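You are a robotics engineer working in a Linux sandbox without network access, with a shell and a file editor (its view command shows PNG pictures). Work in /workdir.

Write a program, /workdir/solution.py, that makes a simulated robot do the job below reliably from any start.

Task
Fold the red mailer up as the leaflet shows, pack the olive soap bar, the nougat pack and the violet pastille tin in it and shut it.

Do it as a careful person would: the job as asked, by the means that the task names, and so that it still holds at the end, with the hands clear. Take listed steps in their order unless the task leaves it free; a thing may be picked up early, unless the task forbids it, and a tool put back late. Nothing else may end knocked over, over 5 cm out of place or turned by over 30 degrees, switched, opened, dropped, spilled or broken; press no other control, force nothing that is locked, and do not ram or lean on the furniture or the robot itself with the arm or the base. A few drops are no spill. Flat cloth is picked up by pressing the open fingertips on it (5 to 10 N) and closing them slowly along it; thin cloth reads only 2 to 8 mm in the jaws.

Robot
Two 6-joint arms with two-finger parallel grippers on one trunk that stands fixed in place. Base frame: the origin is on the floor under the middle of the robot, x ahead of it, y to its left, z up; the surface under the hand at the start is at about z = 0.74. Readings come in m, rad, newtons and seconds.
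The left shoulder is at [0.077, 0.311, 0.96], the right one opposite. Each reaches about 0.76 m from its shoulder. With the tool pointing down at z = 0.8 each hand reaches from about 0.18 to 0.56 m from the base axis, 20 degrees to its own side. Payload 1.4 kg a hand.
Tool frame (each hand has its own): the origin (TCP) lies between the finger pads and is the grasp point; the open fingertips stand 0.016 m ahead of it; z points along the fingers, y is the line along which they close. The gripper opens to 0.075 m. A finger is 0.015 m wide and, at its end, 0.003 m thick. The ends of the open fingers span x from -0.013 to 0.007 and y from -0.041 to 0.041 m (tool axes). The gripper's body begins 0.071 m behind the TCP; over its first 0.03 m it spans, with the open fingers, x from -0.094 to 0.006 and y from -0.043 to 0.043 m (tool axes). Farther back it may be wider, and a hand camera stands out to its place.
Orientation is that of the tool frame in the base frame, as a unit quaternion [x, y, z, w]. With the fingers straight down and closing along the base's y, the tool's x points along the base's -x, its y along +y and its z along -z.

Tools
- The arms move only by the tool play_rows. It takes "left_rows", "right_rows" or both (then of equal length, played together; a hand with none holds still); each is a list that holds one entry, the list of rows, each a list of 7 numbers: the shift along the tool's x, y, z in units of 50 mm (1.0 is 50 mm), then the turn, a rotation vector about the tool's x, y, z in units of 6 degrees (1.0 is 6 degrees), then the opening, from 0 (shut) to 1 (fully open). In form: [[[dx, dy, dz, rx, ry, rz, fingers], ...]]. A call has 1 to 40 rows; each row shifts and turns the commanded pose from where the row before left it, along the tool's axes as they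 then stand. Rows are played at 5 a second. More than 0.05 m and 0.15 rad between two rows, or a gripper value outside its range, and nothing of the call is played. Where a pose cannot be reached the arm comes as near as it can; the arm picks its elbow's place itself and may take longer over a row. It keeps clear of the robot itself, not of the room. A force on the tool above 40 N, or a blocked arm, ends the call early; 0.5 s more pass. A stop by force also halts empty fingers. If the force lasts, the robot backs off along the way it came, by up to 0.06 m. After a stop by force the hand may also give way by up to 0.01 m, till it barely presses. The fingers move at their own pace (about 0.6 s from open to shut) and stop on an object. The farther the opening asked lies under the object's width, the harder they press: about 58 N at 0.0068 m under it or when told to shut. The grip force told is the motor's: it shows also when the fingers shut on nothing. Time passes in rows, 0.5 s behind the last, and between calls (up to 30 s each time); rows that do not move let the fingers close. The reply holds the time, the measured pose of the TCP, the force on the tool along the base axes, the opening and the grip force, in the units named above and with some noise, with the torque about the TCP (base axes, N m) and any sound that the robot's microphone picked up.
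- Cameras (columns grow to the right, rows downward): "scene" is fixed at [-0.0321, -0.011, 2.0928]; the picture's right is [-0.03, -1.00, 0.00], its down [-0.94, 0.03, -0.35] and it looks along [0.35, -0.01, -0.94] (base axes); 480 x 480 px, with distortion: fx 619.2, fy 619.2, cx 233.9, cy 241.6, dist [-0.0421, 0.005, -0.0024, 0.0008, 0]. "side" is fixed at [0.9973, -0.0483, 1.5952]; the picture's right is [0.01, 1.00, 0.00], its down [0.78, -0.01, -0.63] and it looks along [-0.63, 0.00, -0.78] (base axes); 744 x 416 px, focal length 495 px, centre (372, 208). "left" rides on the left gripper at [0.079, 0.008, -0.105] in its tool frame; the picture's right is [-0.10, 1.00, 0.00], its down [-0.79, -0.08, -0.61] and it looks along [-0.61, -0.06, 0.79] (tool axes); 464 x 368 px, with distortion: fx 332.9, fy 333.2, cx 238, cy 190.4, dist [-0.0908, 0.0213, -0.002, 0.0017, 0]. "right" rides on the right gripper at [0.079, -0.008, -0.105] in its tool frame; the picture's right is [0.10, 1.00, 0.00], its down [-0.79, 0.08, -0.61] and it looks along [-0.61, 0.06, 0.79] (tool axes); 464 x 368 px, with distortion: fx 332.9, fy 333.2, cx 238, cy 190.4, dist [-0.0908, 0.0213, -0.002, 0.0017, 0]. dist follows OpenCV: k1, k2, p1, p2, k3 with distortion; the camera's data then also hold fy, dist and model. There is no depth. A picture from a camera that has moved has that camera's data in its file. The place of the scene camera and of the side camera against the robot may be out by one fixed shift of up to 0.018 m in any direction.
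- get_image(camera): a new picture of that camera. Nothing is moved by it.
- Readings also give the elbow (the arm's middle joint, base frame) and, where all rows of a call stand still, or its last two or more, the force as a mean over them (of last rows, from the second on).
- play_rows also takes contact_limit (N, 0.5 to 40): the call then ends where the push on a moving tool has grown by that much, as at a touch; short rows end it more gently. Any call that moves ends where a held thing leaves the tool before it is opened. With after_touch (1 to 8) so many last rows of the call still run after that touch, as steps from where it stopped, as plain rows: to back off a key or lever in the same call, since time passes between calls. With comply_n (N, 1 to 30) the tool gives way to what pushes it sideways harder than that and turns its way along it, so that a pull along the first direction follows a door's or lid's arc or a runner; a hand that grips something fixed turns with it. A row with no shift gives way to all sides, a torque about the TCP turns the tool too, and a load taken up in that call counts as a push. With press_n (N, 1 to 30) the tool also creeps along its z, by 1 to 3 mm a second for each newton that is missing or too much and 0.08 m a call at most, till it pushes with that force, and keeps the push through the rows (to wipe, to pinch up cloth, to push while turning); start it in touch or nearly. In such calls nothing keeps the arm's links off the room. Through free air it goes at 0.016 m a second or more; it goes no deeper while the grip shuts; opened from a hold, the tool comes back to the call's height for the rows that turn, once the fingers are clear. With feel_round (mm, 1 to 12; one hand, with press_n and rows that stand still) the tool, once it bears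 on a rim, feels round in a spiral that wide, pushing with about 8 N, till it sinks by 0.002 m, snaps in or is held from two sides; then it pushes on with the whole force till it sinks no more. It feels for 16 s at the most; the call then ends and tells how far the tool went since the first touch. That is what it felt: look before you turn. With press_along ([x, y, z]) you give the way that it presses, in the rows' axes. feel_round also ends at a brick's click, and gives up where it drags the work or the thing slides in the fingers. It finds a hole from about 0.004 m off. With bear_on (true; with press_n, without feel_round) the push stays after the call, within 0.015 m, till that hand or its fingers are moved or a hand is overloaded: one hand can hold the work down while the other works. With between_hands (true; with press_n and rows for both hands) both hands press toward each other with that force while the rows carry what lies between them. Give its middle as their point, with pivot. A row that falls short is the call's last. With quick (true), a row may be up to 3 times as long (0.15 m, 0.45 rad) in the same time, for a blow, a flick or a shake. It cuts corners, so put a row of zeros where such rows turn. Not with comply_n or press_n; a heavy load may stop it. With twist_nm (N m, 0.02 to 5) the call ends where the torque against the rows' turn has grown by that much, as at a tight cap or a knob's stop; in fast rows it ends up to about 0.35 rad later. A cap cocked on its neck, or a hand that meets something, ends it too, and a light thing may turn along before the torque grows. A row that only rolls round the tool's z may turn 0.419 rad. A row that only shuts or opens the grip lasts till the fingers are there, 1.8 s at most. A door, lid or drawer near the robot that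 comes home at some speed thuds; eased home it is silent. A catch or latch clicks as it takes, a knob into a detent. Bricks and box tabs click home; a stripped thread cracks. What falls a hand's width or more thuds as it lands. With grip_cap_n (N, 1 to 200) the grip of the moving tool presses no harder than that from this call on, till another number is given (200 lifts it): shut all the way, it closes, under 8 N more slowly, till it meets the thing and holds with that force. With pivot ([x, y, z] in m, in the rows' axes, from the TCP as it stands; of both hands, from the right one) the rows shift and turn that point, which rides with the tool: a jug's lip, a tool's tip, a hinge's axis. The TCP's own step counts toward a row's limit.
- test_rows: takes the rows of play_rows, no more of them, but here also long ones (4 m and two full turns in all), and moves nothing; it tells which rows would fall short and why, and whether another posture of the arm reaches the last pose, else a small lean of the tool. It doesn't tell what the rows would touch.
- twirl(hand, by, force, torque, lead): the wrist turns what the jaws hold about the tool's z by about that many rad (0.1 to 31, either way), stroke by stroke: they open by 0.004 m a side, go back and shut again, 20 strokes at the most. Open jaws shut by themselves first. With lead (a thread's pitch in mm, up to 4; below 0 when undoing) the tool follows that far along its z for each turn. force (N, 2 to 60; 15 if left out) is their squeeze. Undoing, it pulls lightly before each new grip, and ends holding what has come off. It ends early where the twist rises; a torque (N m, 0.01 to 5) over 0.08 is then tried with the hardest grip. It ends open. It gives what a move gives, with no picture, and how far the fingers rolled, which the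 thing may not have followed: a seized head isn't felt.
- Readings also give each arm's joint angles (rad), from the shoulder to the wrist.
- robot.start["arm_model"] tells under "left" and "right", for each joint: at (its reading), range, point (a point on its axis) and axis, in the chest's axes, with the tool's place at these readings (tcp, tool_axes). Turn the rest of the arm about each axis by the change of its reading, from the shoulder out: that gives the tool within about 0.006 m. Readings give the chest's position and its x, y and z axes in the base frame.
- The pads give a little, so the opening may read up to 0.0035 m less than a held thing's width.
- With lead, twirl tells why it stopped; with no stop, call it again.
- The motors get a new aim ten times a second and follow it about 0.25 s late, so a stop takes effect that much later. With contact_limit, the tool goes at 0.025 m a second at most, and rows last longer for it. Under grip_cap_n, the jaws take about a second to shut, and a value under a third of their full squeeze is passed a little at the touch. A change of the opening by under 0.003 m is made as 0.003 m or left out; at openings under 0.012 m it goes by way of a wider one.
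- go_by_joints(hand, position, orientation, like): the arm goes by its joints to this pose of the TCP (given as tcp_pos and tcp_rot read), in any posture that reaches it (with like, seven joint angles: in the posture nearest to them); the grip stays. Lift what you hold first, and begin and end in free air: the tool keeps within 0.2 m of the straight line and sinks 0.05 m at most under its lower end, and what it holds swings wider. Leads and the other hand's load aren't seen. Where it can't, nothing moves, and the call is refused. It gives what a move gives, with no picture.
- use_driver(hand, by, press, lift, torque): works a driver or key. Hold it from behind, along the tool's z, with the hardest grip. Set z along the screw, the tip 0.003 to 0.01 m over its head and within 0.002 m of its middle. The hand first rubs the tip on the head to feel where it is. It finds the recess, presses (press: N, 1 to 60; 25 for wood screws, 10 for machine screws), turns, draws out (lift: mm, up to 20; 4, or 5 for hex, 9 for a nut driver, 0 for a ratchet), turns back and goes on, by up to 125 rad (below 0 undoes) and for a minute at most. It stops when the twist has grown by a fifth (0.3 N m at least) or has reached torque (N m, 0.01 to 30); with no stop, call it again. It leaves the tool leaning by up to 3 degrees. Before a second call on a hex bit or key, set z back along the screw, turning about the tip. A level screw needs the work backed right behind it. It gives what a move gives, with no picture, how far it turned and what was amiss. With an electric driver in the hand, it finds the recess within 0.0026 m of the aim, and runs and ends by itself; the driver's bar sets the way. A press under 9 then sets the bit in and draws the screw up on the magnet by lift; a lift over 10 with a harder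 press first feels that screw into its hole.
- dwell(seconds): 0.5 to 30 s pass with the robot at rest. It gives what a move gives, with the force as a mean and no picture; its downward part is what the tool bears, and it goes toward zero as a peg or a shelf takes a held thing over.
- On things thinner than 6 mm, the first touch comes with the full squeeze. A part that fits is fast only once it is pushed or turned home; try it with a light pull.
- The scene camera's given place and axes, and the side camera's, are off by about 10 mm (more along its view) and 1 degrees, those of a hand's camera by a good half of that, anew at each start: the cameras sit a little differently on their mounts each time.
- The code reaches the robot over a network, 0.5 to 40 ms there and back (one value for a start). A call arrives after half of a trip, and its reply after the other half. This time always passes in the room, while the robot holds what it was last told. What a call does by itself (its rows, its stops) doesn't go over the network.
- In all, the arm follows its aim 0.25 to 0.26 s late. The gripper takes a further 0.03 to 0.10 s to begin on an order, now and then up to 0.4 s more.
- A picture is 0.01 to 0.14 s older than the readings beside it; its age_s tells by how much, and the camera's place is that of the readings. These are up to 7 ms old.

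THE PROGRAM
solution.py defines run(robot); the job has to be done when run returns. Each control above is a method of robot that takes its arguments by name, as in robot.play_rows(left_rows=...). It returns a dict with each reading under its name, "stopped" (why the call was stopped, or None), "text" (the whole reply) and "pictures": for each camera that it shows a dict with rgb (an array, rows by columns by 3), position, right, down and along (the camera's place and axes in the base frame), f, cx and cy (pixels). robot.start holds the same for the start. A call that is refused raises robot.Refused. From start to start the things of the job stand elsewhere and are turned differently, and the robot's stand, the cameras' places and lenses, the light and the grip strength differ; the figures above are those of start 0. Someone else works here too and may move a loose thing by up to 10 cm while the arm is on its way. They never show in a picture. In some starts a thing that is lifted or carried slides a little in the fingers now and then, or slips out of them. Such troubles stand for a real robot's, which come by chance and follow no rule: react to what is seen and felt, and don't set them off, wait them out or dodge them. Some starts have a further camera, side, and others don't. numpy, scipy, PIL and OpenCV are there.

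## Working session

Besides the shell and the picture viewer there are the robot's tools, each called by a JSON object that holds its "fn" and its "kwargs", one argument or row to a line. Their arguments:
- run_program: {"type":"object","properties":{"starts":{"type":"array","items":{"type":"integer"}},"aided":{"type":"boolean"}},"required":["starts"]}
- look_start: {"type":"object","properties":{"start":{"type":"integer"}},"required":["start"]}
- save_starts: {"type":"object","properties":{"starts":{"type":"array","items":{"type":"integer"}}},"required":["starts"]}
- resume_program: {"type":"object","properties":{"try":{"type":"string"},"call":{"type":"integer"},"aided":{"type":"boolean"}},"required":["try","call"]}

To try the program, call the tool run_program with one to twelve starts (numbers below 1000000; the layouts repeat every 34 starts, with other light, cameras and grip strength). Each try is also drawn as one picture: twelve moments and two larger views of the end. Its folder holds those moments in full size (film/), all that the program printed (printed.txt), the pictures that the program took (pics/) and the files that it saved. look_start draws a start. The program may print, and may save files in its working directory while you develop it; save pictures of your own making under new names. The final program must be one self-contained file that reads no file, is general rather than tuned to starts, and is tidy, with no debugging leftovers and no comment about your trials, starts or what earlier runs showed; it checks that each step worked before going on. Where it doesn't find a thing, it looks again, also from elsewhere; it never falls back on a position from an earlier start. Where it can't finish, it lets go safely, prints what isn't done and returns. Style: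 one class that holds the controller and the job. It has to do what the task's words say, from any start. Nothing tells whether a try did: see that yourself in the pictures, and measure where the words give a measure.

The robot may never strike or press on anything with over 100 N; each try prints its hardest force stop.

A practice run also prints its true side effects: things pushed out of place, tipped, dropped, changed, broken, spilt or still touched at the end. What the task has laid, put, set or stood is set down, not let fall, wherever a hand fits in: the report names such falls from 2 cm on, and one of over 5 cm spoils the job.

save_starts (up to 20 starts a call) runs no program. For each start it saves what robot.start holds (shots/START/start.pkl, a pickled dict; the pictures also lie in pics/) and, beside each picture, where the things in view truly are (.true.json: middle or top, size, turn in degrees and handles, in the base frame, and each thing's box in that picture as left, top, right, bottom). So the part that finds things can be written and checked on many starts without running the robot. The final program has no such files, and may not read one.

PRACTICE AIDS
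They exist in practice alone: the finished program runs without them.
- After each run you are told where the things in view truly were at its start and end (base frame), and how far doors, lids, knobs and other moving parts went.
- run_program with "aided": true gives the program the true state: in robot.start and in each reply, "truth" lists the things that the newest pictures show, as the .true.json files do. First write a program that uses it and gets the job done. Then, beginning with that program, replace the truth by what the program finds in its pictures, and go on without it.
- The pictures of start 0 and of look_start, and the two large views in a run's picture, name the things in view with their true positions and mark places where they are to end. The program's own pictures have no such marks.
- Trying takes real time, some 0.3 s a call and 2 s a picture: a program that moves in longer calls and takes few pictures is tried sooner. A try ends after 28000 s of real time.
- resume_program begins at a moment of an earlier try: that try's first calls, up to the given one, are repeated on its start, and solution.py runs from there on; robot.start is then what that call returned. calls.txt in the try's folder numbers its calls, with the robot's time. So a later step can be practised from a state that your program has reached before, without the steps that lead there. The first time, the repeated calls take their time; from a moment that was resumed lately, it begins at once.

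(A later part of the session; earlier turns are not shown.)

View /workdir/tmp/m0.png

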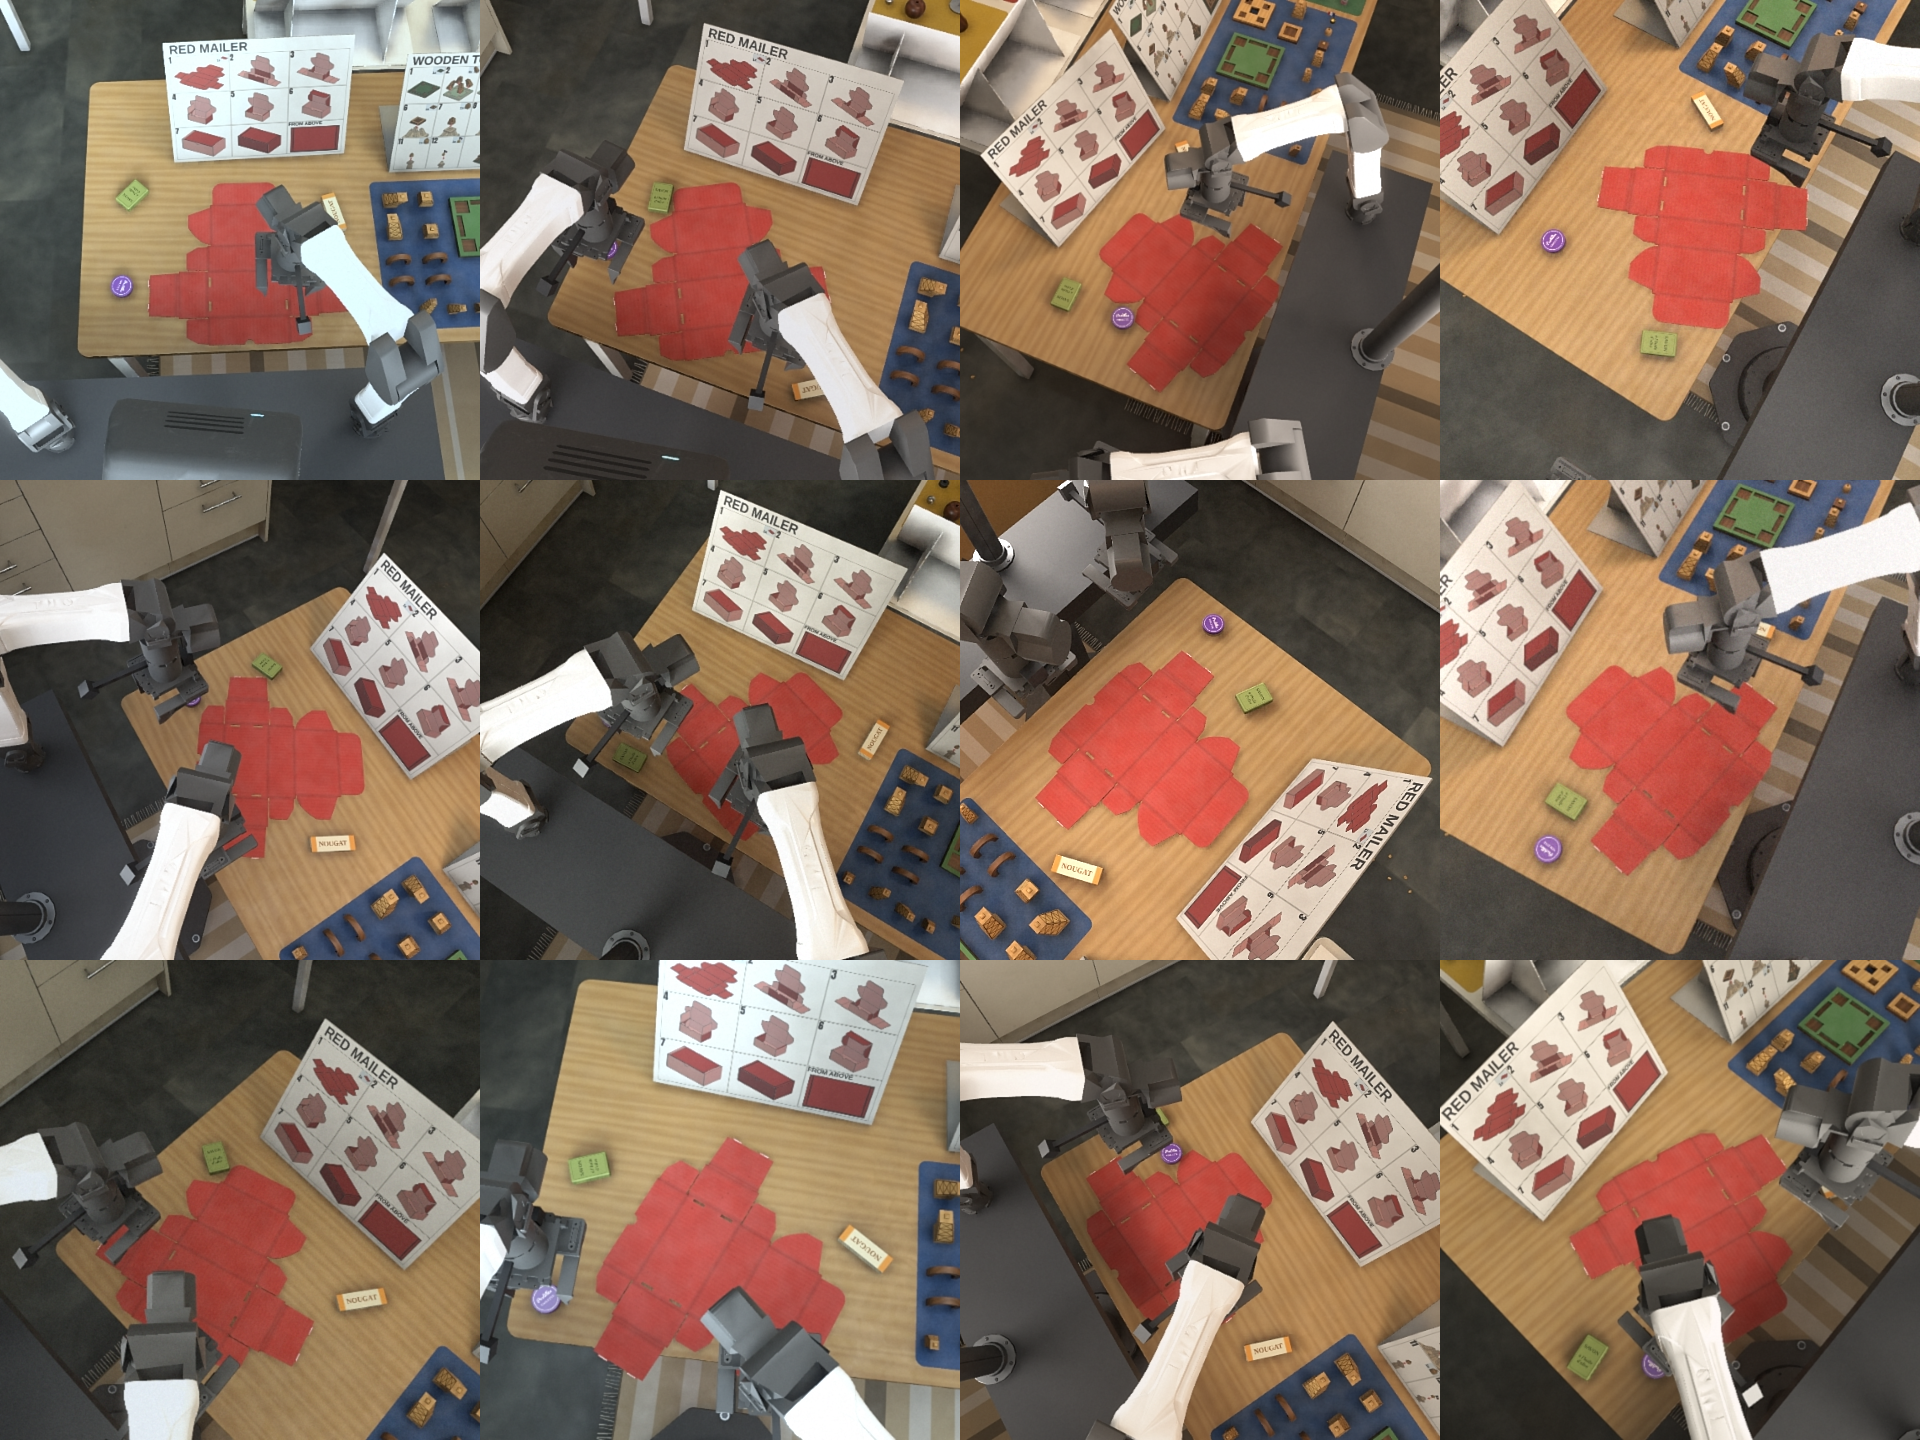

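```bash
cd /workdir; python3 -c "
import json
for i in range(34):
    T={}
    for c in ['scene','side','left','right']:
        for t in json.load(open(f'shots/{i}/pics/000_{c}.true.json'))['things']:
            T.setdefault(t['name'],t)
    m=T['red mailer']
    print(i,m['centre'],m['size'],m['yaw'],[(n[:6],T[n]['centre'][:2],T[n]['size'],T[n]['yaw']) for n in ['olive soap bar','nougat pack','violet pastille tin'] if n in T], [n for n in T if 'mailer' not in n and n not in ['olive soap bar','nougat pack','violet pastille tin']])
print(set(T))
"
```

```text
0 [0.36, -0.084, 0.741] [0.186, 0.108, 0.003] -91.0 [('olive ', [0.614, 0.182], [0.046, 0.07, 0.017], 46.0), ('nougat', [0.548, -0.297], [0.032, 0.095, 0.017], -77.0), ('violet', [0.386, 0.202], [0.05, 0.05, 0.017], 157.0)] []
1 [0.401, 0.063, 0.741] [0.186, 0.108, 0.003] -62.0 [('olive ', [0.581, 0.275], [0.046, 0.07, 0.017], -79.0), ('nougat', [0.292, -0.176], [0.032, 0.095, 0.017], 31.0), ('violet', [0.424, 0.339], [0.05, 0.05, 0.017], -101.0)] []
2 [0.31, -0.009, 0.741] [0.186, 0.108, 0.003] -108.0 [('olive ', [0.616, 0.095], [0.046, 0.07, 0.017], 0.0), ('nougat', [0.494, -0.346], [0.032, 0.095, 0.017], 44.0), ('violet', [0.473, 0.099], [0.05, 0.05, 0.017], -156.0)] []
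3 [0.46, -0.189, 0.741] [0.186, 0.108, 0.003] 24.0 [('olive ', [0.378, 0.127], [0.046, 0.07, 0.017], 115.0), ('nougat', [0.558, -0.375], [0.032, 0.095, 0.017], -121.0), ('violet', [0.677, 0.062], [0.05, 0.05, 0.017], -92.0)] ['small tower leg', 'tower arch']
4 [0.475, 0.09, 0.741] [0.186, 0.108, 0.003] -124.0 [('olive ', [0.657, 0.277], [0.046, 0.07, 0.017], -162.0), ('nougat', [0.532, -0.177], [0.032, 0.095, 0.017], -119.0), ('violet', [0.443, 0.3], [0.05, 0.05, 0.017], 115.0)] ['small tower leg']
5 [0.392, 0.013, 0.741] [0.186, 0.108, 0.003] -108.0 [('olive ', [0.277, 0.232], [0.046, 0.07, 0.017], 5.0), ('nougat', [0.608, -0.23], [0.032, 0.095, 0.017], -93.0), ('violet', [0.335, 0.322], [0.05, 0.05, 0.017], 78.0)] []
6 [0.417, -0.08, 0.741] [0.186, 0.108, 0.003] -90.0 [('olive ', [0.566, 0.16], [0.046, 0.07, 0.017], -23.0), ('nougat', [0.536, -0.344], [0.032, 0.095, 0.017], -64.0), ('violet', [0.382, 0.238], [0.05, 0.05, 0.017], -32.0)] []
7 [0.364, 0.035, 0.741] [0.186, 0.108, 0.003] -105.0 [('olive ', [0.545, 0.195], [0.046, 0.07, 0.017], 86.0), ('nougat', [0.381, -0.317], [0.032, 0.095, 0.017], -85.0), ('violet', [0.528, 0.288], [0.05, 0.05, 0.017], -9.0)] []
8 [0.438, 0.067, 0.741] [0.186, 0.108, 0.003] -75.0 [('olive ', [0.661, 0.248], [0.046, 0.07, 0.017], -31.0), ('nougat', [0.634, -0.177], [0.032, 0.095, 0.017], -128.0), ('violet', [0.373, 0.347], [0.05, 0.05, 0.017], 143.0)] []
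9 [0.51, 0.11, 0.741] [0.186, 0.108, 0.003] 156.0 [('olive ', [0.642, 0.305], [0.046, 0.07, 0.017], 20.0), ('nougat', [0.548, -0.198], [0.032, 0.095, 0.017], -34.0), ('violet', [0.4, 0.336], [0.05, 0.05, 0.017], -42.0)] []
10 [0.328, 0.044, 0.741] [0.186, 0.108, 0.003] -86.0 [('olive ', [0.47, 0.3], [0.046, 0.07, 0.017], -91.0), ('nougat', [0.406, -0.271], [0.032, 0.095, 0.017], -111.0), ('violet', [0.466, 0.207], [0.05, 0.05, 0.017], -25.0)] []
11 [0.531, -0.088, 0.741] [0.186, 0.108, 0.003] 73.0 [('olive ', [0.451, 0.244], [0.046, 0.07, 0.017], -168.0), ('nougat', [0.359, -0.323], [0.032, 0.095, 0.017], -116.0), ('violet', [0.354, 0.169], [0.05, 0.05, 0.017], 8.0)] []
12 [0.463, -0.247, 0.741] [0.186, 0.108, 0.003] -2.0 [('olive ', [0.412, 0.178], [0.046, 0.07, 0.017], -151.0), ('nougat', [0.359, -0.417], [0.032, 0.095, 0.017], 88.0), ('violet', [0.331, 0.04], [0.05, 0.05, 0.017], 84.0)] ['small tower leg', 'tower arch']
13 [0.485, 0.033, 0.741] [0.186, 0.108, 0.003] 65.0 [('olive ', [0.378, 0.28], [0.046, 0.07, 0.017], 36.0), ('nougat', [0.473, -0.257], [0.032, 0.095, 0.017], 125.0), ('violet', [0.275, 0.278], [0.05, 0.05, 0.017], -39.0)] []
14 [0.531, -0.176, 0.741] [0.186, 0.108, 0.003] 76.0 [('olive ', [0.439, 0.082], [0.046, 0.07, 0.017], 155.0), ('nougat', [0.414, -0.389], [0.032, 0.095, 0.017], 52.0), ('violet', [0.537, 0.171], [0.05, 0.05, 0.017], 47.0)] ['small tower leg']
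15 [0.355, -0.054, 0.741] [0.186, 0.108, 0.003] -61.0 [('olive ', [0.279, 0.228], [0.046, 0.07, 0.017], 19.0), ('nougat', [0.569, -0.164], [0.032, 0.095, 0.017], -170.0), ('violet', [0.601, 0.228], [0.05, 0.05, 0.017], 90.0)] []
16 [0.335, 0.003, 0.741] [0.186, 0.108, 0.003] -84.0 [('olive ', [0.542, 0.241], [0.046, 0.07, 0.017], -63.0), ('nougat', [0.363, -0.272], [0.032, 0.095, 0.017], 75.0), ('violet', [0.311, 0.303], [0.05, 0.05, 0.017], 12.0)] []
17 [0.445, 0.002, 0.741] [0.186, 0.108, 0.003] -103.0 [('olive ', [0.44, 0.281], [0.046, 0.07, 0.017], -94.0), ('nougat', [0.597, -0.255], [0.032, 0.095, 0.017], 179.0), ('violet', [0.352, 0.244], [0.05, 0.05, 0.017], 26.0)] []
18 [0.465, 0.078, 0.741] [0.186, 0.108, 0.003] -95.0 [('olive ', [0.739, 0.255], [0.046, 0.07, 0.017], -54.0), ('nougat', [0.687, -0.244], [0.032, 0.095, 0.017], -126.0), ('violet', [0.607, 0.303], [0.05, 0.05, 0.017], 111.0)] []
19 [0.394, -0.047, 0.741] [0.186, 0.108, 0.003] -99.0 [('olive ', [0.521, 0.149], [0.046, 0.07, 0.017], 54.0), ('nougat', [0.56, -0.319], [0.032, 0.095, 0.017], -42.0), ('violet', [0.266, 0.161], [0.05, 0.05, 0.017], -107.0)] []
20 [0.387, 0.035, 0.741] [0.186, 0.108, 0.003] -103.0 [('olive ', [0.549, 0.228], [0.046, 0.07, 0.017], 92.0), ('nougat', [0.51, -0.254], [0.032, 0.095, 0.017], 101.0), ('violet', [0.285, 0.286], [0.05, 0.05, 0.017], -122.0)] []
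21 [0.337, -0.103, 0.741] [0.186, 0.108, 0.003] -102.0 [('olive ', [0.355, 0.174], [0.046, 0.07, 0.017], 2.0), ('nougat', [0.397, -0.376], [0.032, 0.095, 0.017], 177.0), ('violet', [0.27, 0.116], [0.05, 0.05, 0.017], 176.0)] []
22 [0.453, -0.053, 0.741] [0.186, 0.108, 0.003] -99.0 [('olive ', [0.606, 0.215], [0.046, 0.07, 0.017], 137.0), ('nougat', [0.409, -0.336], [0.032, 0.095, 0.017], 78.0), ('violet', [0.418, 0.244], [0.05, 0.05, 0.017], -60.0)] ['small tower leg', 'tower arch']
23 [0.407, 0.075, 0.741] [0.186, 0.108, 0.003] -98.0 [('olive ', [0.548, 0.302], [0.046, 0.07, 0.017], 24.0), ('nougat', [0.647, -0.179], [0.032, 0.095, 0.017], 29.0), ('violet', [0.343, 0.266], [0.05, 0.05, 0.017], -121.0)] []
24 [0.379, -0.058, 0.741] [0.186, 0.108, 0.003] -106.0 [('olive ', [0.322, 0.166], [0.046, 0.07, 0.017], -75.0), ('nougat', [0.516, -0.346], [0.032, 0.095, 0.017], 124.0), ('violet', [0.561, 0.143], [0.05, 0.05, 0.017], -77.0)] []
25 [0.389, -0.015, 0.741] [0.186, 0.108, 0.003] -110.0 [('olive ', [0.464, 0.235], [0.046, 0.07, 0.017], -90.0), ('nougat', [0.555, -0.272], [0.032, 0.095, 0.017], -163.0), ('violet', [0.288, 0.199], [0.05, 0.05, 0.017], 40.0)] []
26 [0.415, -0.055, 0.741] [0.186, 0.108, 0.003] -105.0 [('olive ', [0.557, 0.144], [0.046, 0.07, 0.017], 166.0), ('nougat', [0.581, -0.272], [0.032, 0.095, 0.017], 112.0), ('violet', [0.353, 0.193], [0.05, 0.05, 0.017], 89.0)] []
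27 [0.456, 0.024, 0.741] [0.186, 0.108, 0.003] -96.0 [('olive ', [0.694, 0.177], [0.046, 0.07, 0.017], 172.0), ('nougat', [0.677, -0.335], [0.032, 0.095, 0.017], 72.0), ('violet', [0.597, 0.211], [0.05, 0.05, 0.017], -90.0)] []
28 [0.485, -0.128, 0.741] [0.186, 0.108, 0.003] -112.0 [('olive ', [0.676, 0.065], [0.046, 0.07, 0.017], 102.0), ('nougat', [0.516, -0.387], [0.032, 0.095, 0.017], -93.0), ('violet', [0.418, 0.167], [0.05, 0.05, 0.017], 115.0)] ['small tower leg']
29 [0.373, 0.033, 0.741] [0.186, 0.108, 0.003] 179.0 [('olive ', [0.452, 0.192], [0.046, 0.07, 0.017], -99.0), ('nougat', [0.363, -0.357], [0.032, 0.095, 0.017], -70.0), ('violet', [0.252, 0.229], [0.05, 0.05, 0.017], -59.0)] []
30 [0.401, -0.076, 0.741] [0.186, 0.108, 0.003] -97.0 [('olive ', [0.338, 0.173], [0.046, 0.07, 0.017], -125.0), ('nougat', [0.353, -0.39], [0.032, 0.095, 0.017], -42.0), ('violet', [0.603, 0.129], [0.05, 0.05, 0.017], -110.0)] ['small tower leg']
31 [0.433, 0.068, 0.741] [0.186, 0.108, 0.003] -130.0 [('olive ', [0.459, 0.294], [0.046, 0.07, 0.017], 123.0), ('nougat', [0.449, -0.25], [0.032, 0.095, 0.017], 5.0), ('violet', [0.273, 0.234], [0.05, 0.05, 0.017], 45.0)] []
32 [0.5, -0.054, 0.741] [0.186, 0.108, 0.003] 153.0 [('olive ', [0.646, 0.085], [0.046, 0.07, 0.017], -105.0), ('nougat', [0.49, -0.426], [0.032, 0.095, 0.017], -83.0), ('violet', [0.394, 0.142], [0.05, 0.05, 0.017], 63.0)] []
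33 [0.492, -0.077, 0.741] [0.186, 0.108, 0.003] 10.0 [('olive ', [0.309, 0.22], [0.046, 0.07, 0.017], 145.0), ('nougat', [0.442, -0.261], [0.032, 0.095, 0.017], 69.0), ('violet', [0.457, 0.266], [0.05, 0.05, 0.017], -7.0)] ['small tower leg', 'tower arch', 'large tower leg']
{'red mailer inside', 'nougat pack', 'small tower leg', 'red mailer left outer wall', 'red mailer left inner wall', 'red mailer left front ear', 'large tower leg', 'red mailer back wall', 'red mailer left back ear', 'red mailer front wall', 'olive soap bar', 'red mailer', 'red mailer left wall top', 'tower arch', 'violet pastille tin'}
```

View /workdir/tmp/m1.png

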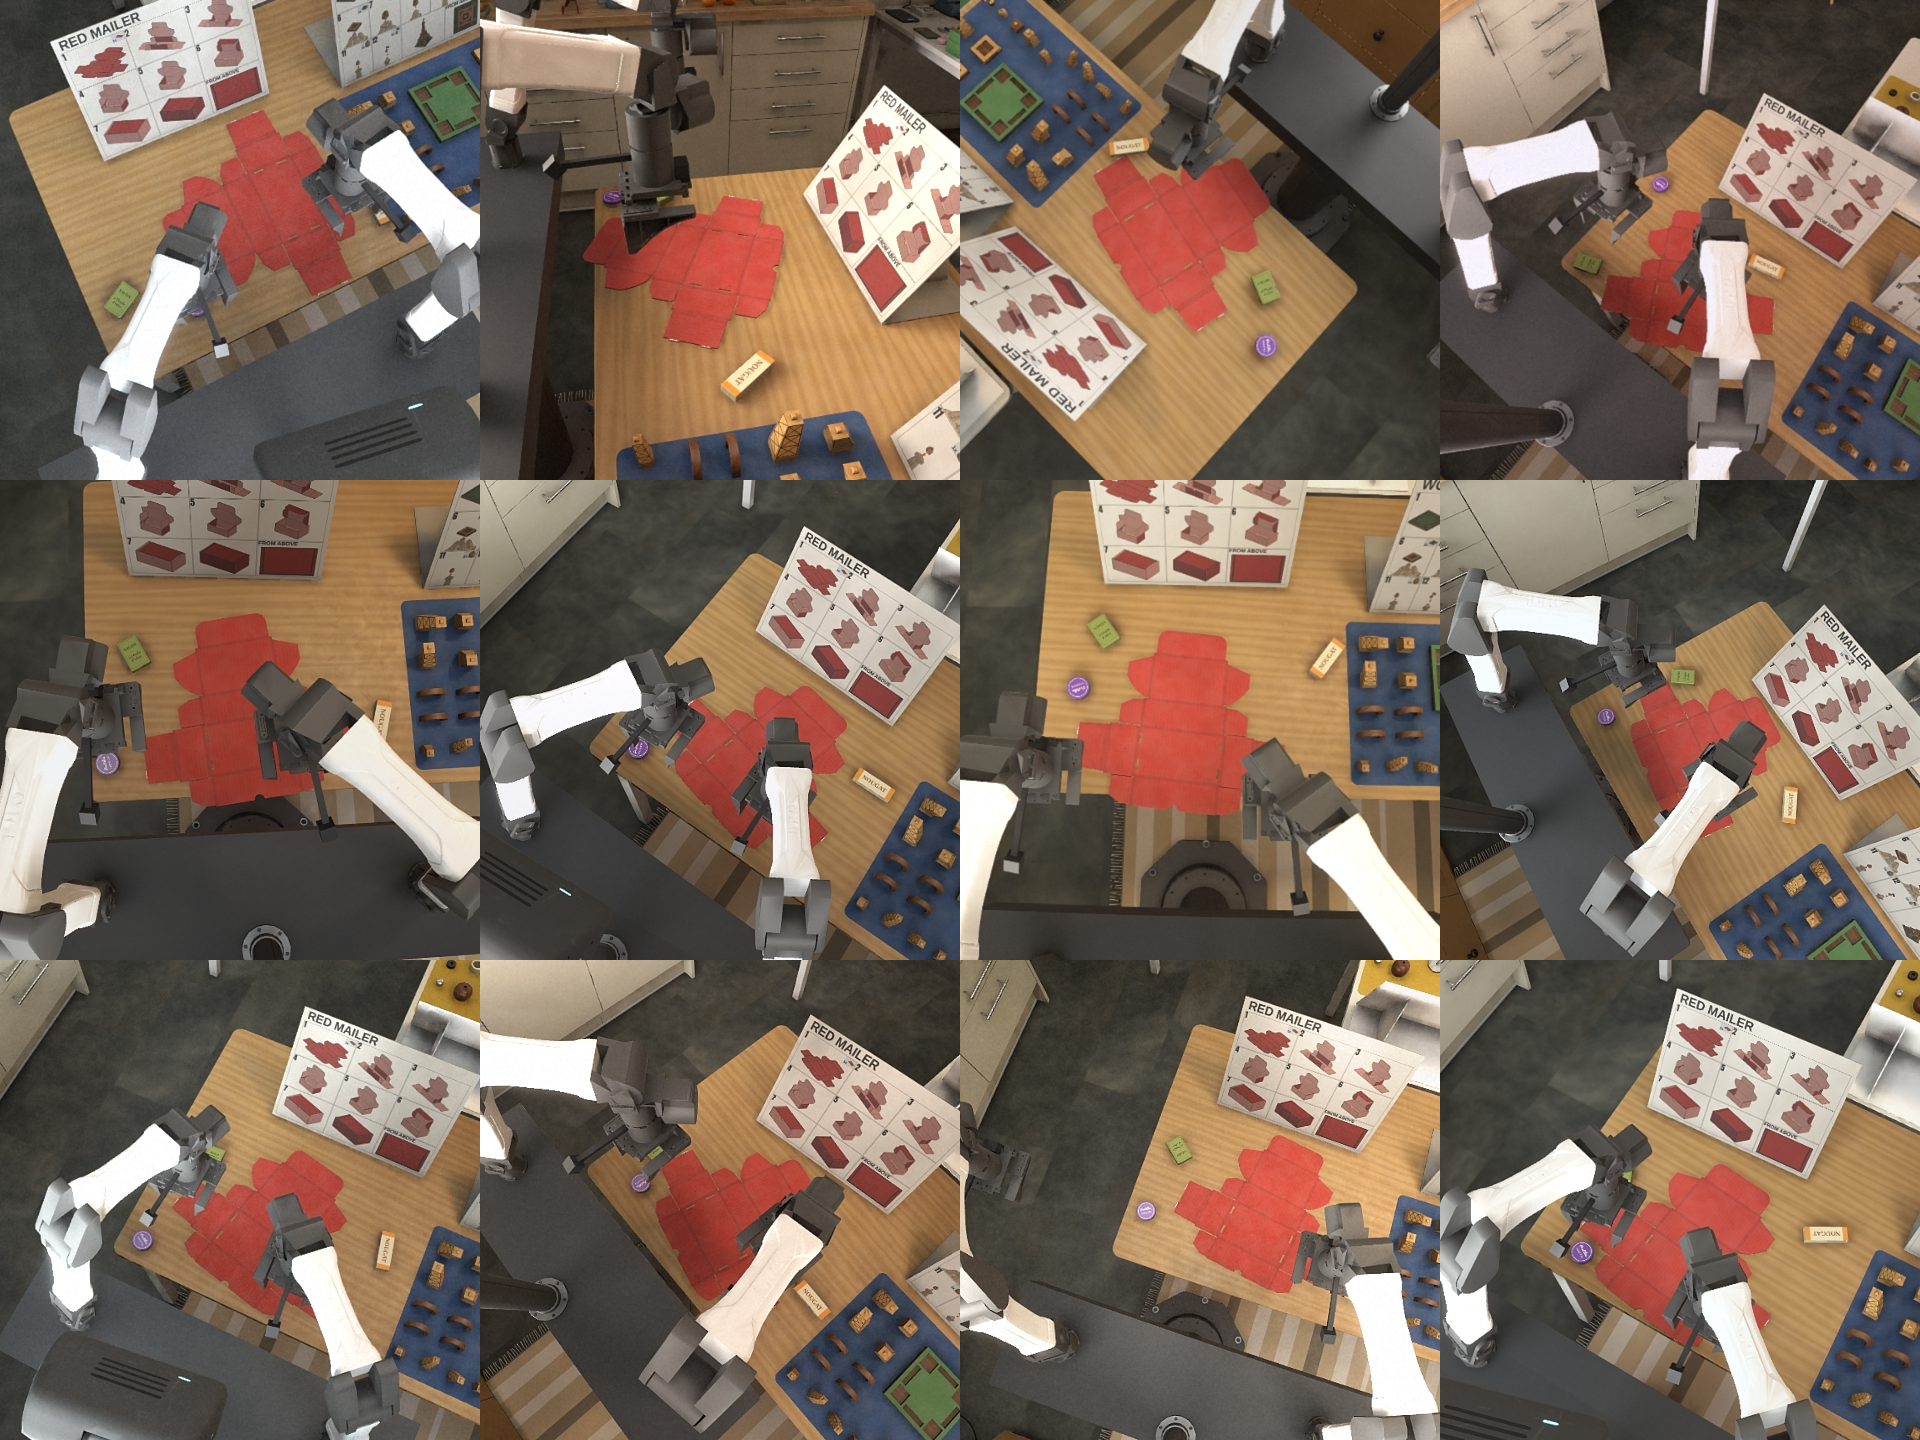

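```bash
cd /workdir; python3 -c "
import pickle, numpy as np, cv2
from PIL import Image
s=pickle.load(open('shots/9/start.pkl','rb'))
a=s['pictures']['scene']['rgb'][0:175,165:455]
a=cv2.resize(a,None,fx=5,fy=5,interpolation=cv2.INTER_CUBIC)
Image.fromarray(a).save('tmp/leaf.png')
"
```

```text
(no output)
```

View /workdir/tmp/leaf.png

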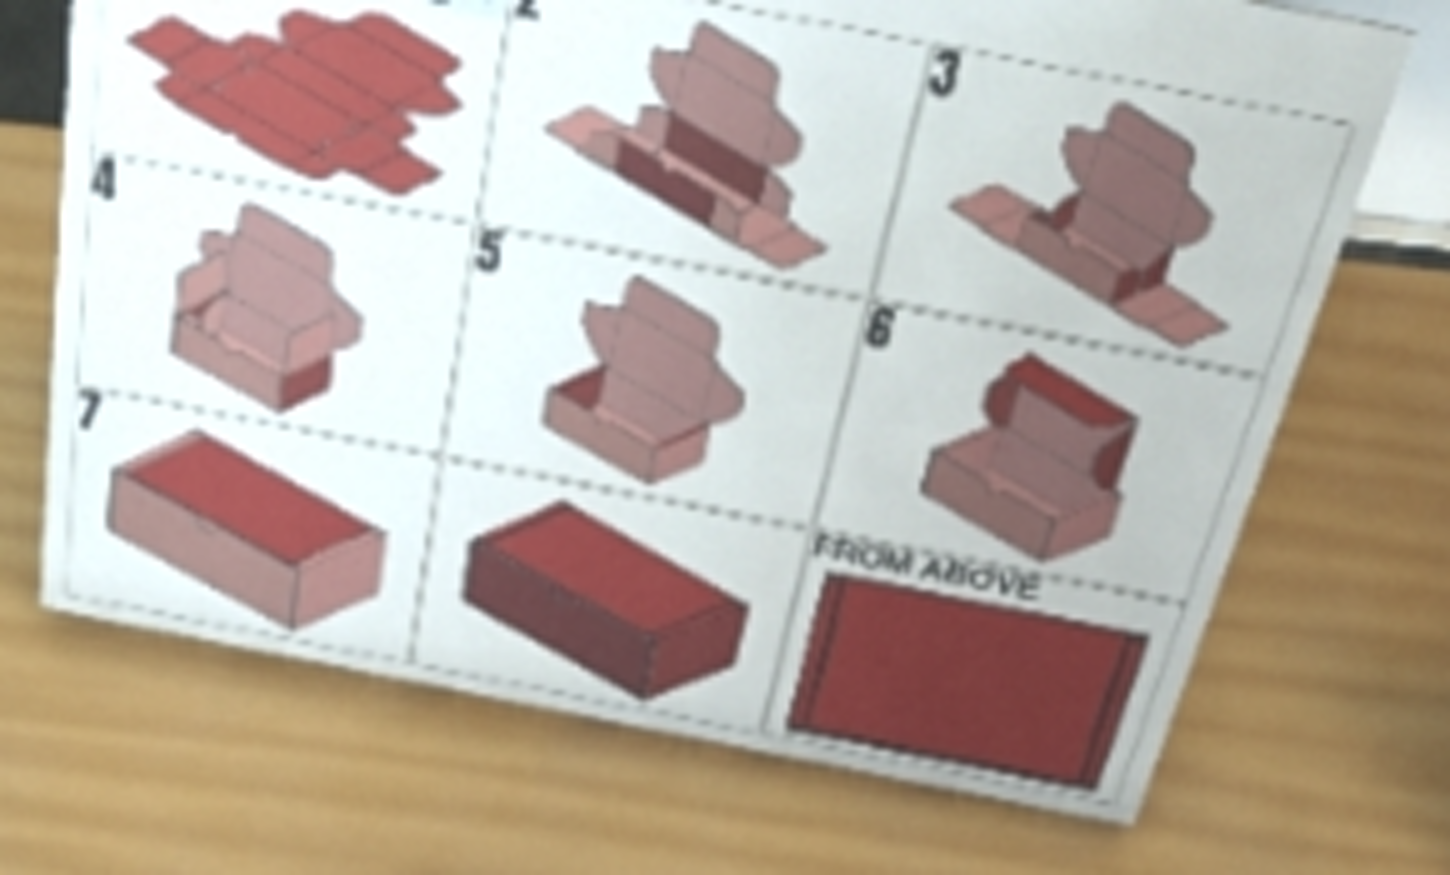

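```bash
cd /workdir; cat > tmp/geo.py <<'E'
import json, numpy as np
from collections import defaultdict
D=defaultdict(list)
for i in range(34):
    T={}
    for c in ['scene','side','left','right']:
        for t in json.load(open(f'shots/{i}/pics/000_{c}.true.json'))['things']:
            T.setdefault(t['name'],t)
    m=T['red mailer']
    # refine the frame
    c=np.array(m['centre']); a=np.radians(m['yaw'])
    R=np.array([[np.cos(a),-np.sin(a),0],[np.sin(a),np.cos(a),0],[0,0,1]])
    for n,t in T.items():
        if 'mailer ' in n and 'pivot' in t:
            D[n].append(np.r_[R.T@(np.array(t['centre'])-c),R.T@(np.array(t['pivot'])-c),R.T@np.array(t['axis']),R.T@(np.array(t.get('handles',[c])[0])-c),t['now'],t['shut_open']])
        elif n=='red mailer inside':
            D[n].append(np.r_[R.T@(np.array(t['top'])-c),t['size']])
np.set_printoptions(precision=4,suppress=True,linewidth=200)
for n,v in D.items():
    v=np.array(v); print(n,len(v)); print('   ',v.mean(0), 'sd',v.std(0).max())
E
python3 tmp/geo.py
```

```text
red mailer inside 34
    [-0.     0.004  0.002  0.142  0.081] sd 0.00031257337350854843
red mailer right front ear 28
    [ 0.1137 -0.0842  0.      0.0898 -0.0863  0.     -0.0017 -1.0008  0.      0.1318 -0.0804  0.      0.     90.      0.    ] sd 0.005640316974718785
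red mailer front wall 30
    [-0.0001 -0.0853  0.     -0.     -0.054   0.     -1.0005  0.001   0.      0.      0.      0.      0.     90.      0.    ] sd 0.005454707043610834
red mailer right outer wall 30
    [ 0.1251 -0.      0.      0.0933 -0.      0.     -0.0013 -1.0009  0.      0.      0.      0.      0.     90.      0.    ] sd 0.005609914907537363
red mailer right wall top 29
    [ 0.1598  0.      0.      0.1562 -0.0001  0.     -0.0015 -1.0009  0.      0.      0.      0.      0.     90.      0.    ] sd 0.005618170038053827
red mailer right inner wall 27
    [ 0.1941 -0.0001  0.      0.163  -0.0001  0.     -0.0016 -1.0009  0.      0.2173 -0.0001  0.      0.     90.      0.    ] sd 0.005340032672542941
red mailer right back ear 28
    [ 0.1137  0.0842  0.      0.0898  0.0862  0.     -0.0009 -1.0009  0.      0.1319  0.0802  0.      0.     90.      0.    ] sd 0.00488059675386759
red mailer back wall 27
    [-0.0001  0.0857  0.     -0.0001  0.054   0.      1.0007 -0.0005  0.      0.      0.      0.      0.     90.      0.    ] sd 0.005135947503715445
red mailer left front ear 27
    [-0.1137 -0.0839  0.     -0.09   -0.086   0.      0.0014  1.0006  0.     -0.132  -0.0801  0.      0.     90.      0.    ] sd 0.005649880532603161
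red mailer left outer wall 27
    [-0.125   0.0001  0.     -0.0934  0.0001  0.      0.0011  1.0007  0.      0.      0.      0.      0.     90.      0.    ] sd 0.005729248937271032
red mailer left wall top 27
    [-0.16    0.      0.     -0.1563  0.0001  0.      0.001   1.0006  0.      0.      0.      0.      0.     90.      0.    ] sd 0.005788059868250466
red mailer left back ear 16
    [-0.114   0.0841  0.     -0.09    0.0864  0.      0.0003  0.9999  0.     -0.1322  0.0803  0.      0.     90.      0.    ] sd 0.006260164708242384
red mailer left inner wall 21
    [-0.1942  0.      0.     -0.1632  0.      0.      0.0009  1.0002  0.     -0.2175  0.      0.      0.     90.      0.    ] sd 0.005871644022927848
red mailer left lid wing 11
    [-0.1054  0.1697  0.     -0.0822  0.1679  0.      0.0014  1.0007  0.     -0.1283  0.1803  0.      0.     90.      0.    ] sd 0.006651386411547895
red mailer right lid wing 13
    [ 0.1048  0.1697  0.      0.0819  0.1678  0.     -0.0001 -1.001   0.      0.1278  0.1802  0.      0.     90.      0.    ] sd 0.004878229990423577
red mailer lid 11
    [-0.0007  0.1697  0.     -0.0004  0.117   0.      1.0003  0.0014  0.      0.      0.      0.      0.     90.      0.    ] sd 0.0038582352127963055
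red mailer tuck flap 8
    [-0.0006  0.2498  0.     -0.0006  0.2216  0.      1.0005  0.0012  0.     -0.0009  0.2698  0.      0.     90.      0.    ] sd 0.004361728733560656
```

```bash
cd /workdir; cat > tmp/rect.py <<'E'
import pickle, json, numpy as np, cv2, sys
from PIL import Image
def proj(p,X):
    d=X-p['position']; z=d@p['along']; x=d@p['right']/z; y=d@p['down']/z
    if 'dist' in p:
        k1,k2,p1,p2,k3=p['dist']; r2=x*x+y*y; s=1+k1*r2+k2*r2*r2+k3*r2**3
        x,y=x*s+2*p1*x*y+p2*(r2+2*x*x), y*s+p1*(r2+2*y*y)+2*p2*x*y
    return p['f']*x+p['cx'], p.get('fy',p['f'])*y+p['cy']
out=[]
for i,cam in [(3,'scene'),(6,'scene'),(6,'side'),(18,'scene')]:
    s=pickle.load(open(f'shots/{i}/start.pkl','rb'))
    T={t['name']:t for t in json.load(open(f'shots/{i}/pics/000_{cam}.true.json'))['things']}
    m=T['red mailer'];c=np.array(m['centre']); a=np.radians(m['yaw'])
    u,v=np.meshgrid(np.arange(-.26,.26,.0006),np.arange(.36,-.16,-.0006))
    X=np.stack([c[0]+np.cos(a)*u-np.sin(a)*v,c[1]+np.sin(a)*u+np.cos(a)*v,0*u+.743],-1)
    px,py=proj(s['pictures'][cam],X)
    out.append(cv2.remap(s['pictures'][cam]['rgb'],px.astype('f'),py.astype('f'),cv2.INTER_CUBIC))
Image.fromarray(np.vstack([np.hstack(out[:2]),np.hstack(out[2:])])).save('tmp/rect.png')
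E
python3 tmp/rect.py
```

```text
(no output)
```

View /workdir/tmp/rect.png

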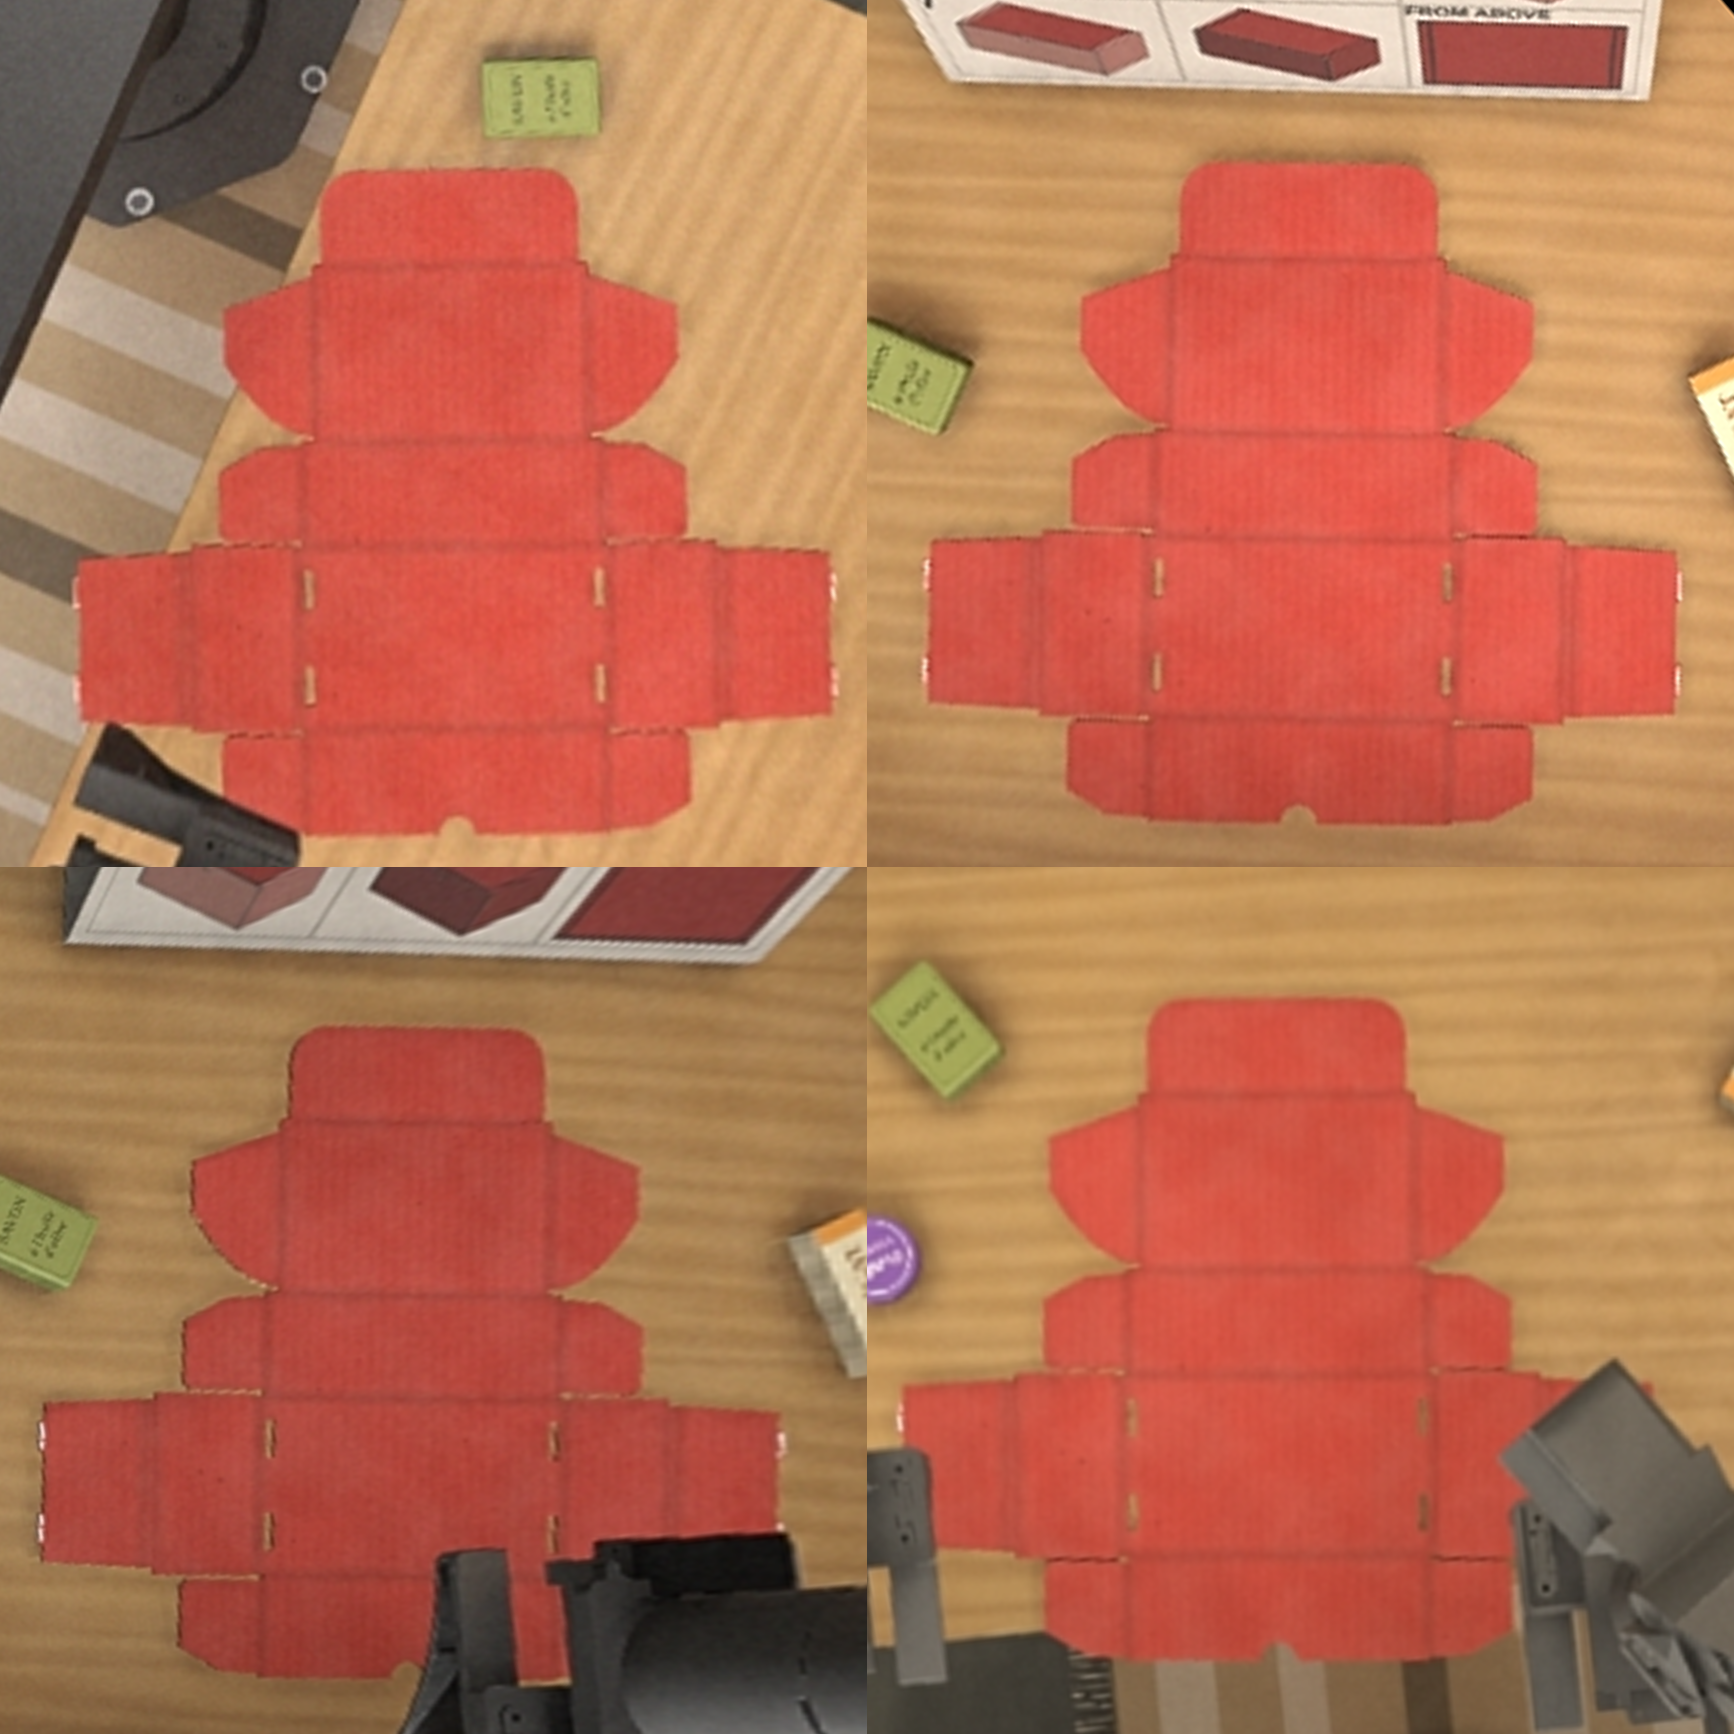

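```bash
cd /workdir; pip list 2>/dev/null | head -40
cat > tmp/table.py <<'E'
import pickle, json, numpy as np, cv2, sys
from PIL import Image
def proj(p,X):
    d=X-p['position']; z=d@p['along']; x=d@p['right']/z; y=d@p['down']/z
    r2=x*x+y*y
    if 'dist' in p:
        k1,k2,p1,p2,k3=p['dist']; s=1+k1*r2+k2*r2*r2+k3*r2**3
        x,y=x*s+2*p1*x*y+p2*(r2+2*x*x), y*s+p1*(r2+2*y*y)+2*p2*x*y
    return np.where((z>0)&(r2<1.5),p['f']*x+p['cx'],-9), p.get('fy',p['f'])*y+p['cy']
out=[]
for i in range(34):
    s=pickle.load(open(f'shots/{i}/start.pkl','rb'))
    y,x=np.meshgrid(np.arange(.55,-.6,-.0036),np.arange(.95,.1,-.0036))
    X=np.stack([x,y,0*x+.741],-1)
    px,py=proj(s['pictures']['side'],X)
    im=cv2.remap(s['pictures']['side']['rgb'],px.astype('f'),py.astype('f'),cv2.INTER_AREA)
    px,py=proj(s['pictures']['scene'],X)
    im2=cv2.remap(s['pictures']['scene']['rgb'],px.astype('f'),py.astype('f'),cv2.INTER_AREA)
    im=np.where((im2.max(2,keepdims=True)==0),im,im2).copy()
    for sy in (.3,-.3): cv2.circle(im,(int((.55-sy)/.0036),int((.95-.06)/.0036)),int(.535/.0036),(0,255,255),1)
    for xx in (.3,.5): cv2.line(im,(0,int((.95-xx)/.0036)),(10,int((.95-xx)/.0036)),(255,255,0),2)
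    cv2.putText(im,str(i),(5,20),0,.7,(255,255,0),2)
    out.append(im)
    print(i,np.round(s['pictures']['scene']['position'],2),s['pictures']['scene']['f'],np.round(s['pictures']['side']['position'],2),s['pictures']['side']['f'],s['pictures']['left']['f'])
out+= [out[0]*0]*2
Image.fromarray(np.vstack([np.hstack(out[r*6:r*6+6]) for r in range(6)])).save('tmp/table.png')
E
python3 tmp/table.py
```

```text
0 [-0.03 -0.01  2.09] 619.2 [ 1.   -0.05  1.6 ] 495.3 332.9
1 [-0.   -0.07  1.97] 619.2 [0.07 0.89 1.63] 571.5 332.9
2 [0.19 0.43 2.08] 619.2 [ 0.84 -0.29  1.61] 429.9 332.9
3 [0.3  0.21 1.76] 508.0 [ 0.07 -0.61  1.43] 476.3 332.9
4 [ 0.31 -0.18  1.67] 416.2 [0.29 0.6  1.49] 534.8 332.9
5 [ 0.18 -0.04  1.76] 459.5 [0.24 0.79 1.35] 546.0 332.9
6 [ 0.71 -0.23  1.7 ] 474.7 [0.34 0.52 1.53] 519.8 332.9
7 [0.26 0.32 1.74] 532.5 [0.87 0.31 1.62] 524.3 332.9
8 [ 0.3  -0.15  1.72] 514.6 [0.34 0.73 1.46] 542.1 332.9
9 [0.28 0.05 1.77] 593.7 [ 0.31 -0.59  1.48] 529.9 332.9
10 [ 0.3  -0.15  1.69] 428.4 [0.23 0.63 1.39] 518.7 332.9
11 [0.29 0.17 1.69] 526.0 [ 0.42 -0.68  1.42] 491.3 332.9
12 [0.08 0.07 2.01] 610.5 [ 0.14 -0.77  1.3 ] 530.9 332.9
13 [ 0.34 -0.7   1.4 ] 494.7 [0.14 0.69 1.4 ] 571.5 332.9
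14 [ 0.61 -0.    1.81] 455.0 [ 0.02 -0.91  1.66] 571.5 332.9
15 [ 0.11 -0.18  1.72] 381.7 [ 0.91 -0.17  1.57] 566.0 332.9
16 [0.27 0.03 1.78] 495.8 [0.06 0.92 1.67] 571.5 332.9
17 [ 0.07 -0.18  2.05] 591.6 [0.33 0.72 1.36] 554.2 332.9
18 [0.37 0.06 1.72] 453.4 [-0.06  0.87  1.47] 571.5 332.9
19 [ 0.25 -0.23  1.74] 366.5 [0.67 0.45 1.49] 571.5 332.9
20 [ 0.03 -0.09  2.07] 580.6 [ 0.19 -0.92  1.66] 571.5 332.9
21 [ 0.2  -0.26  1.7 ] 394.3 [0.76 0.27 1.51] 571.5 332.9
22 [0.29 0.08 1.79] 397.1 [0.33 0.67 1.57] 571.5 332.9
23 [ 0.05 -0.12  2.03] 619.2 [0.26 0.73 1.39] 571.5 332.9
24 [ 0.09 -0.14  1.69] 449.2 [0.06 0.85 1.54] 571.5 332.9
25 [ 0.24 -0.01  1.75] 451.5 [ 0.34 -0.7   1.43] 520.2 332.9
26 [0.2  0.04 1.72] 459.3 [ 0.13 -0.66  1.39] 571.5 332.9
27 [ 0.31 -0.15  1.72] 518.0 [ 0.43 -0.72  1.41] 491.8 332.9
28 [0.16 0.1  2.1 ] 602.4 [ 0.39 -0.68  1.46] 476.4 332.9
29 [0.02 0.01 1.73] 568.3 [ 0.76 -0.42  1.59] 417.8 332.9
30 [0.2  0.08 1.77] 400.8 [0.14 0.66 1.93] 571.5 332.9
31 [0.24 0.14 1.74] 361.1 [ 0.13 -0.68  1.32] 562.4 332.9
32 [ 0.39 -0.17  1.76] 400.5 [ 0.27 -0.71  1.5 ] 474.0 332.9
33 [-0.05  0.21  2.04] 619.2 [-0.   -0.89  1.53] 571.5 332.9
```

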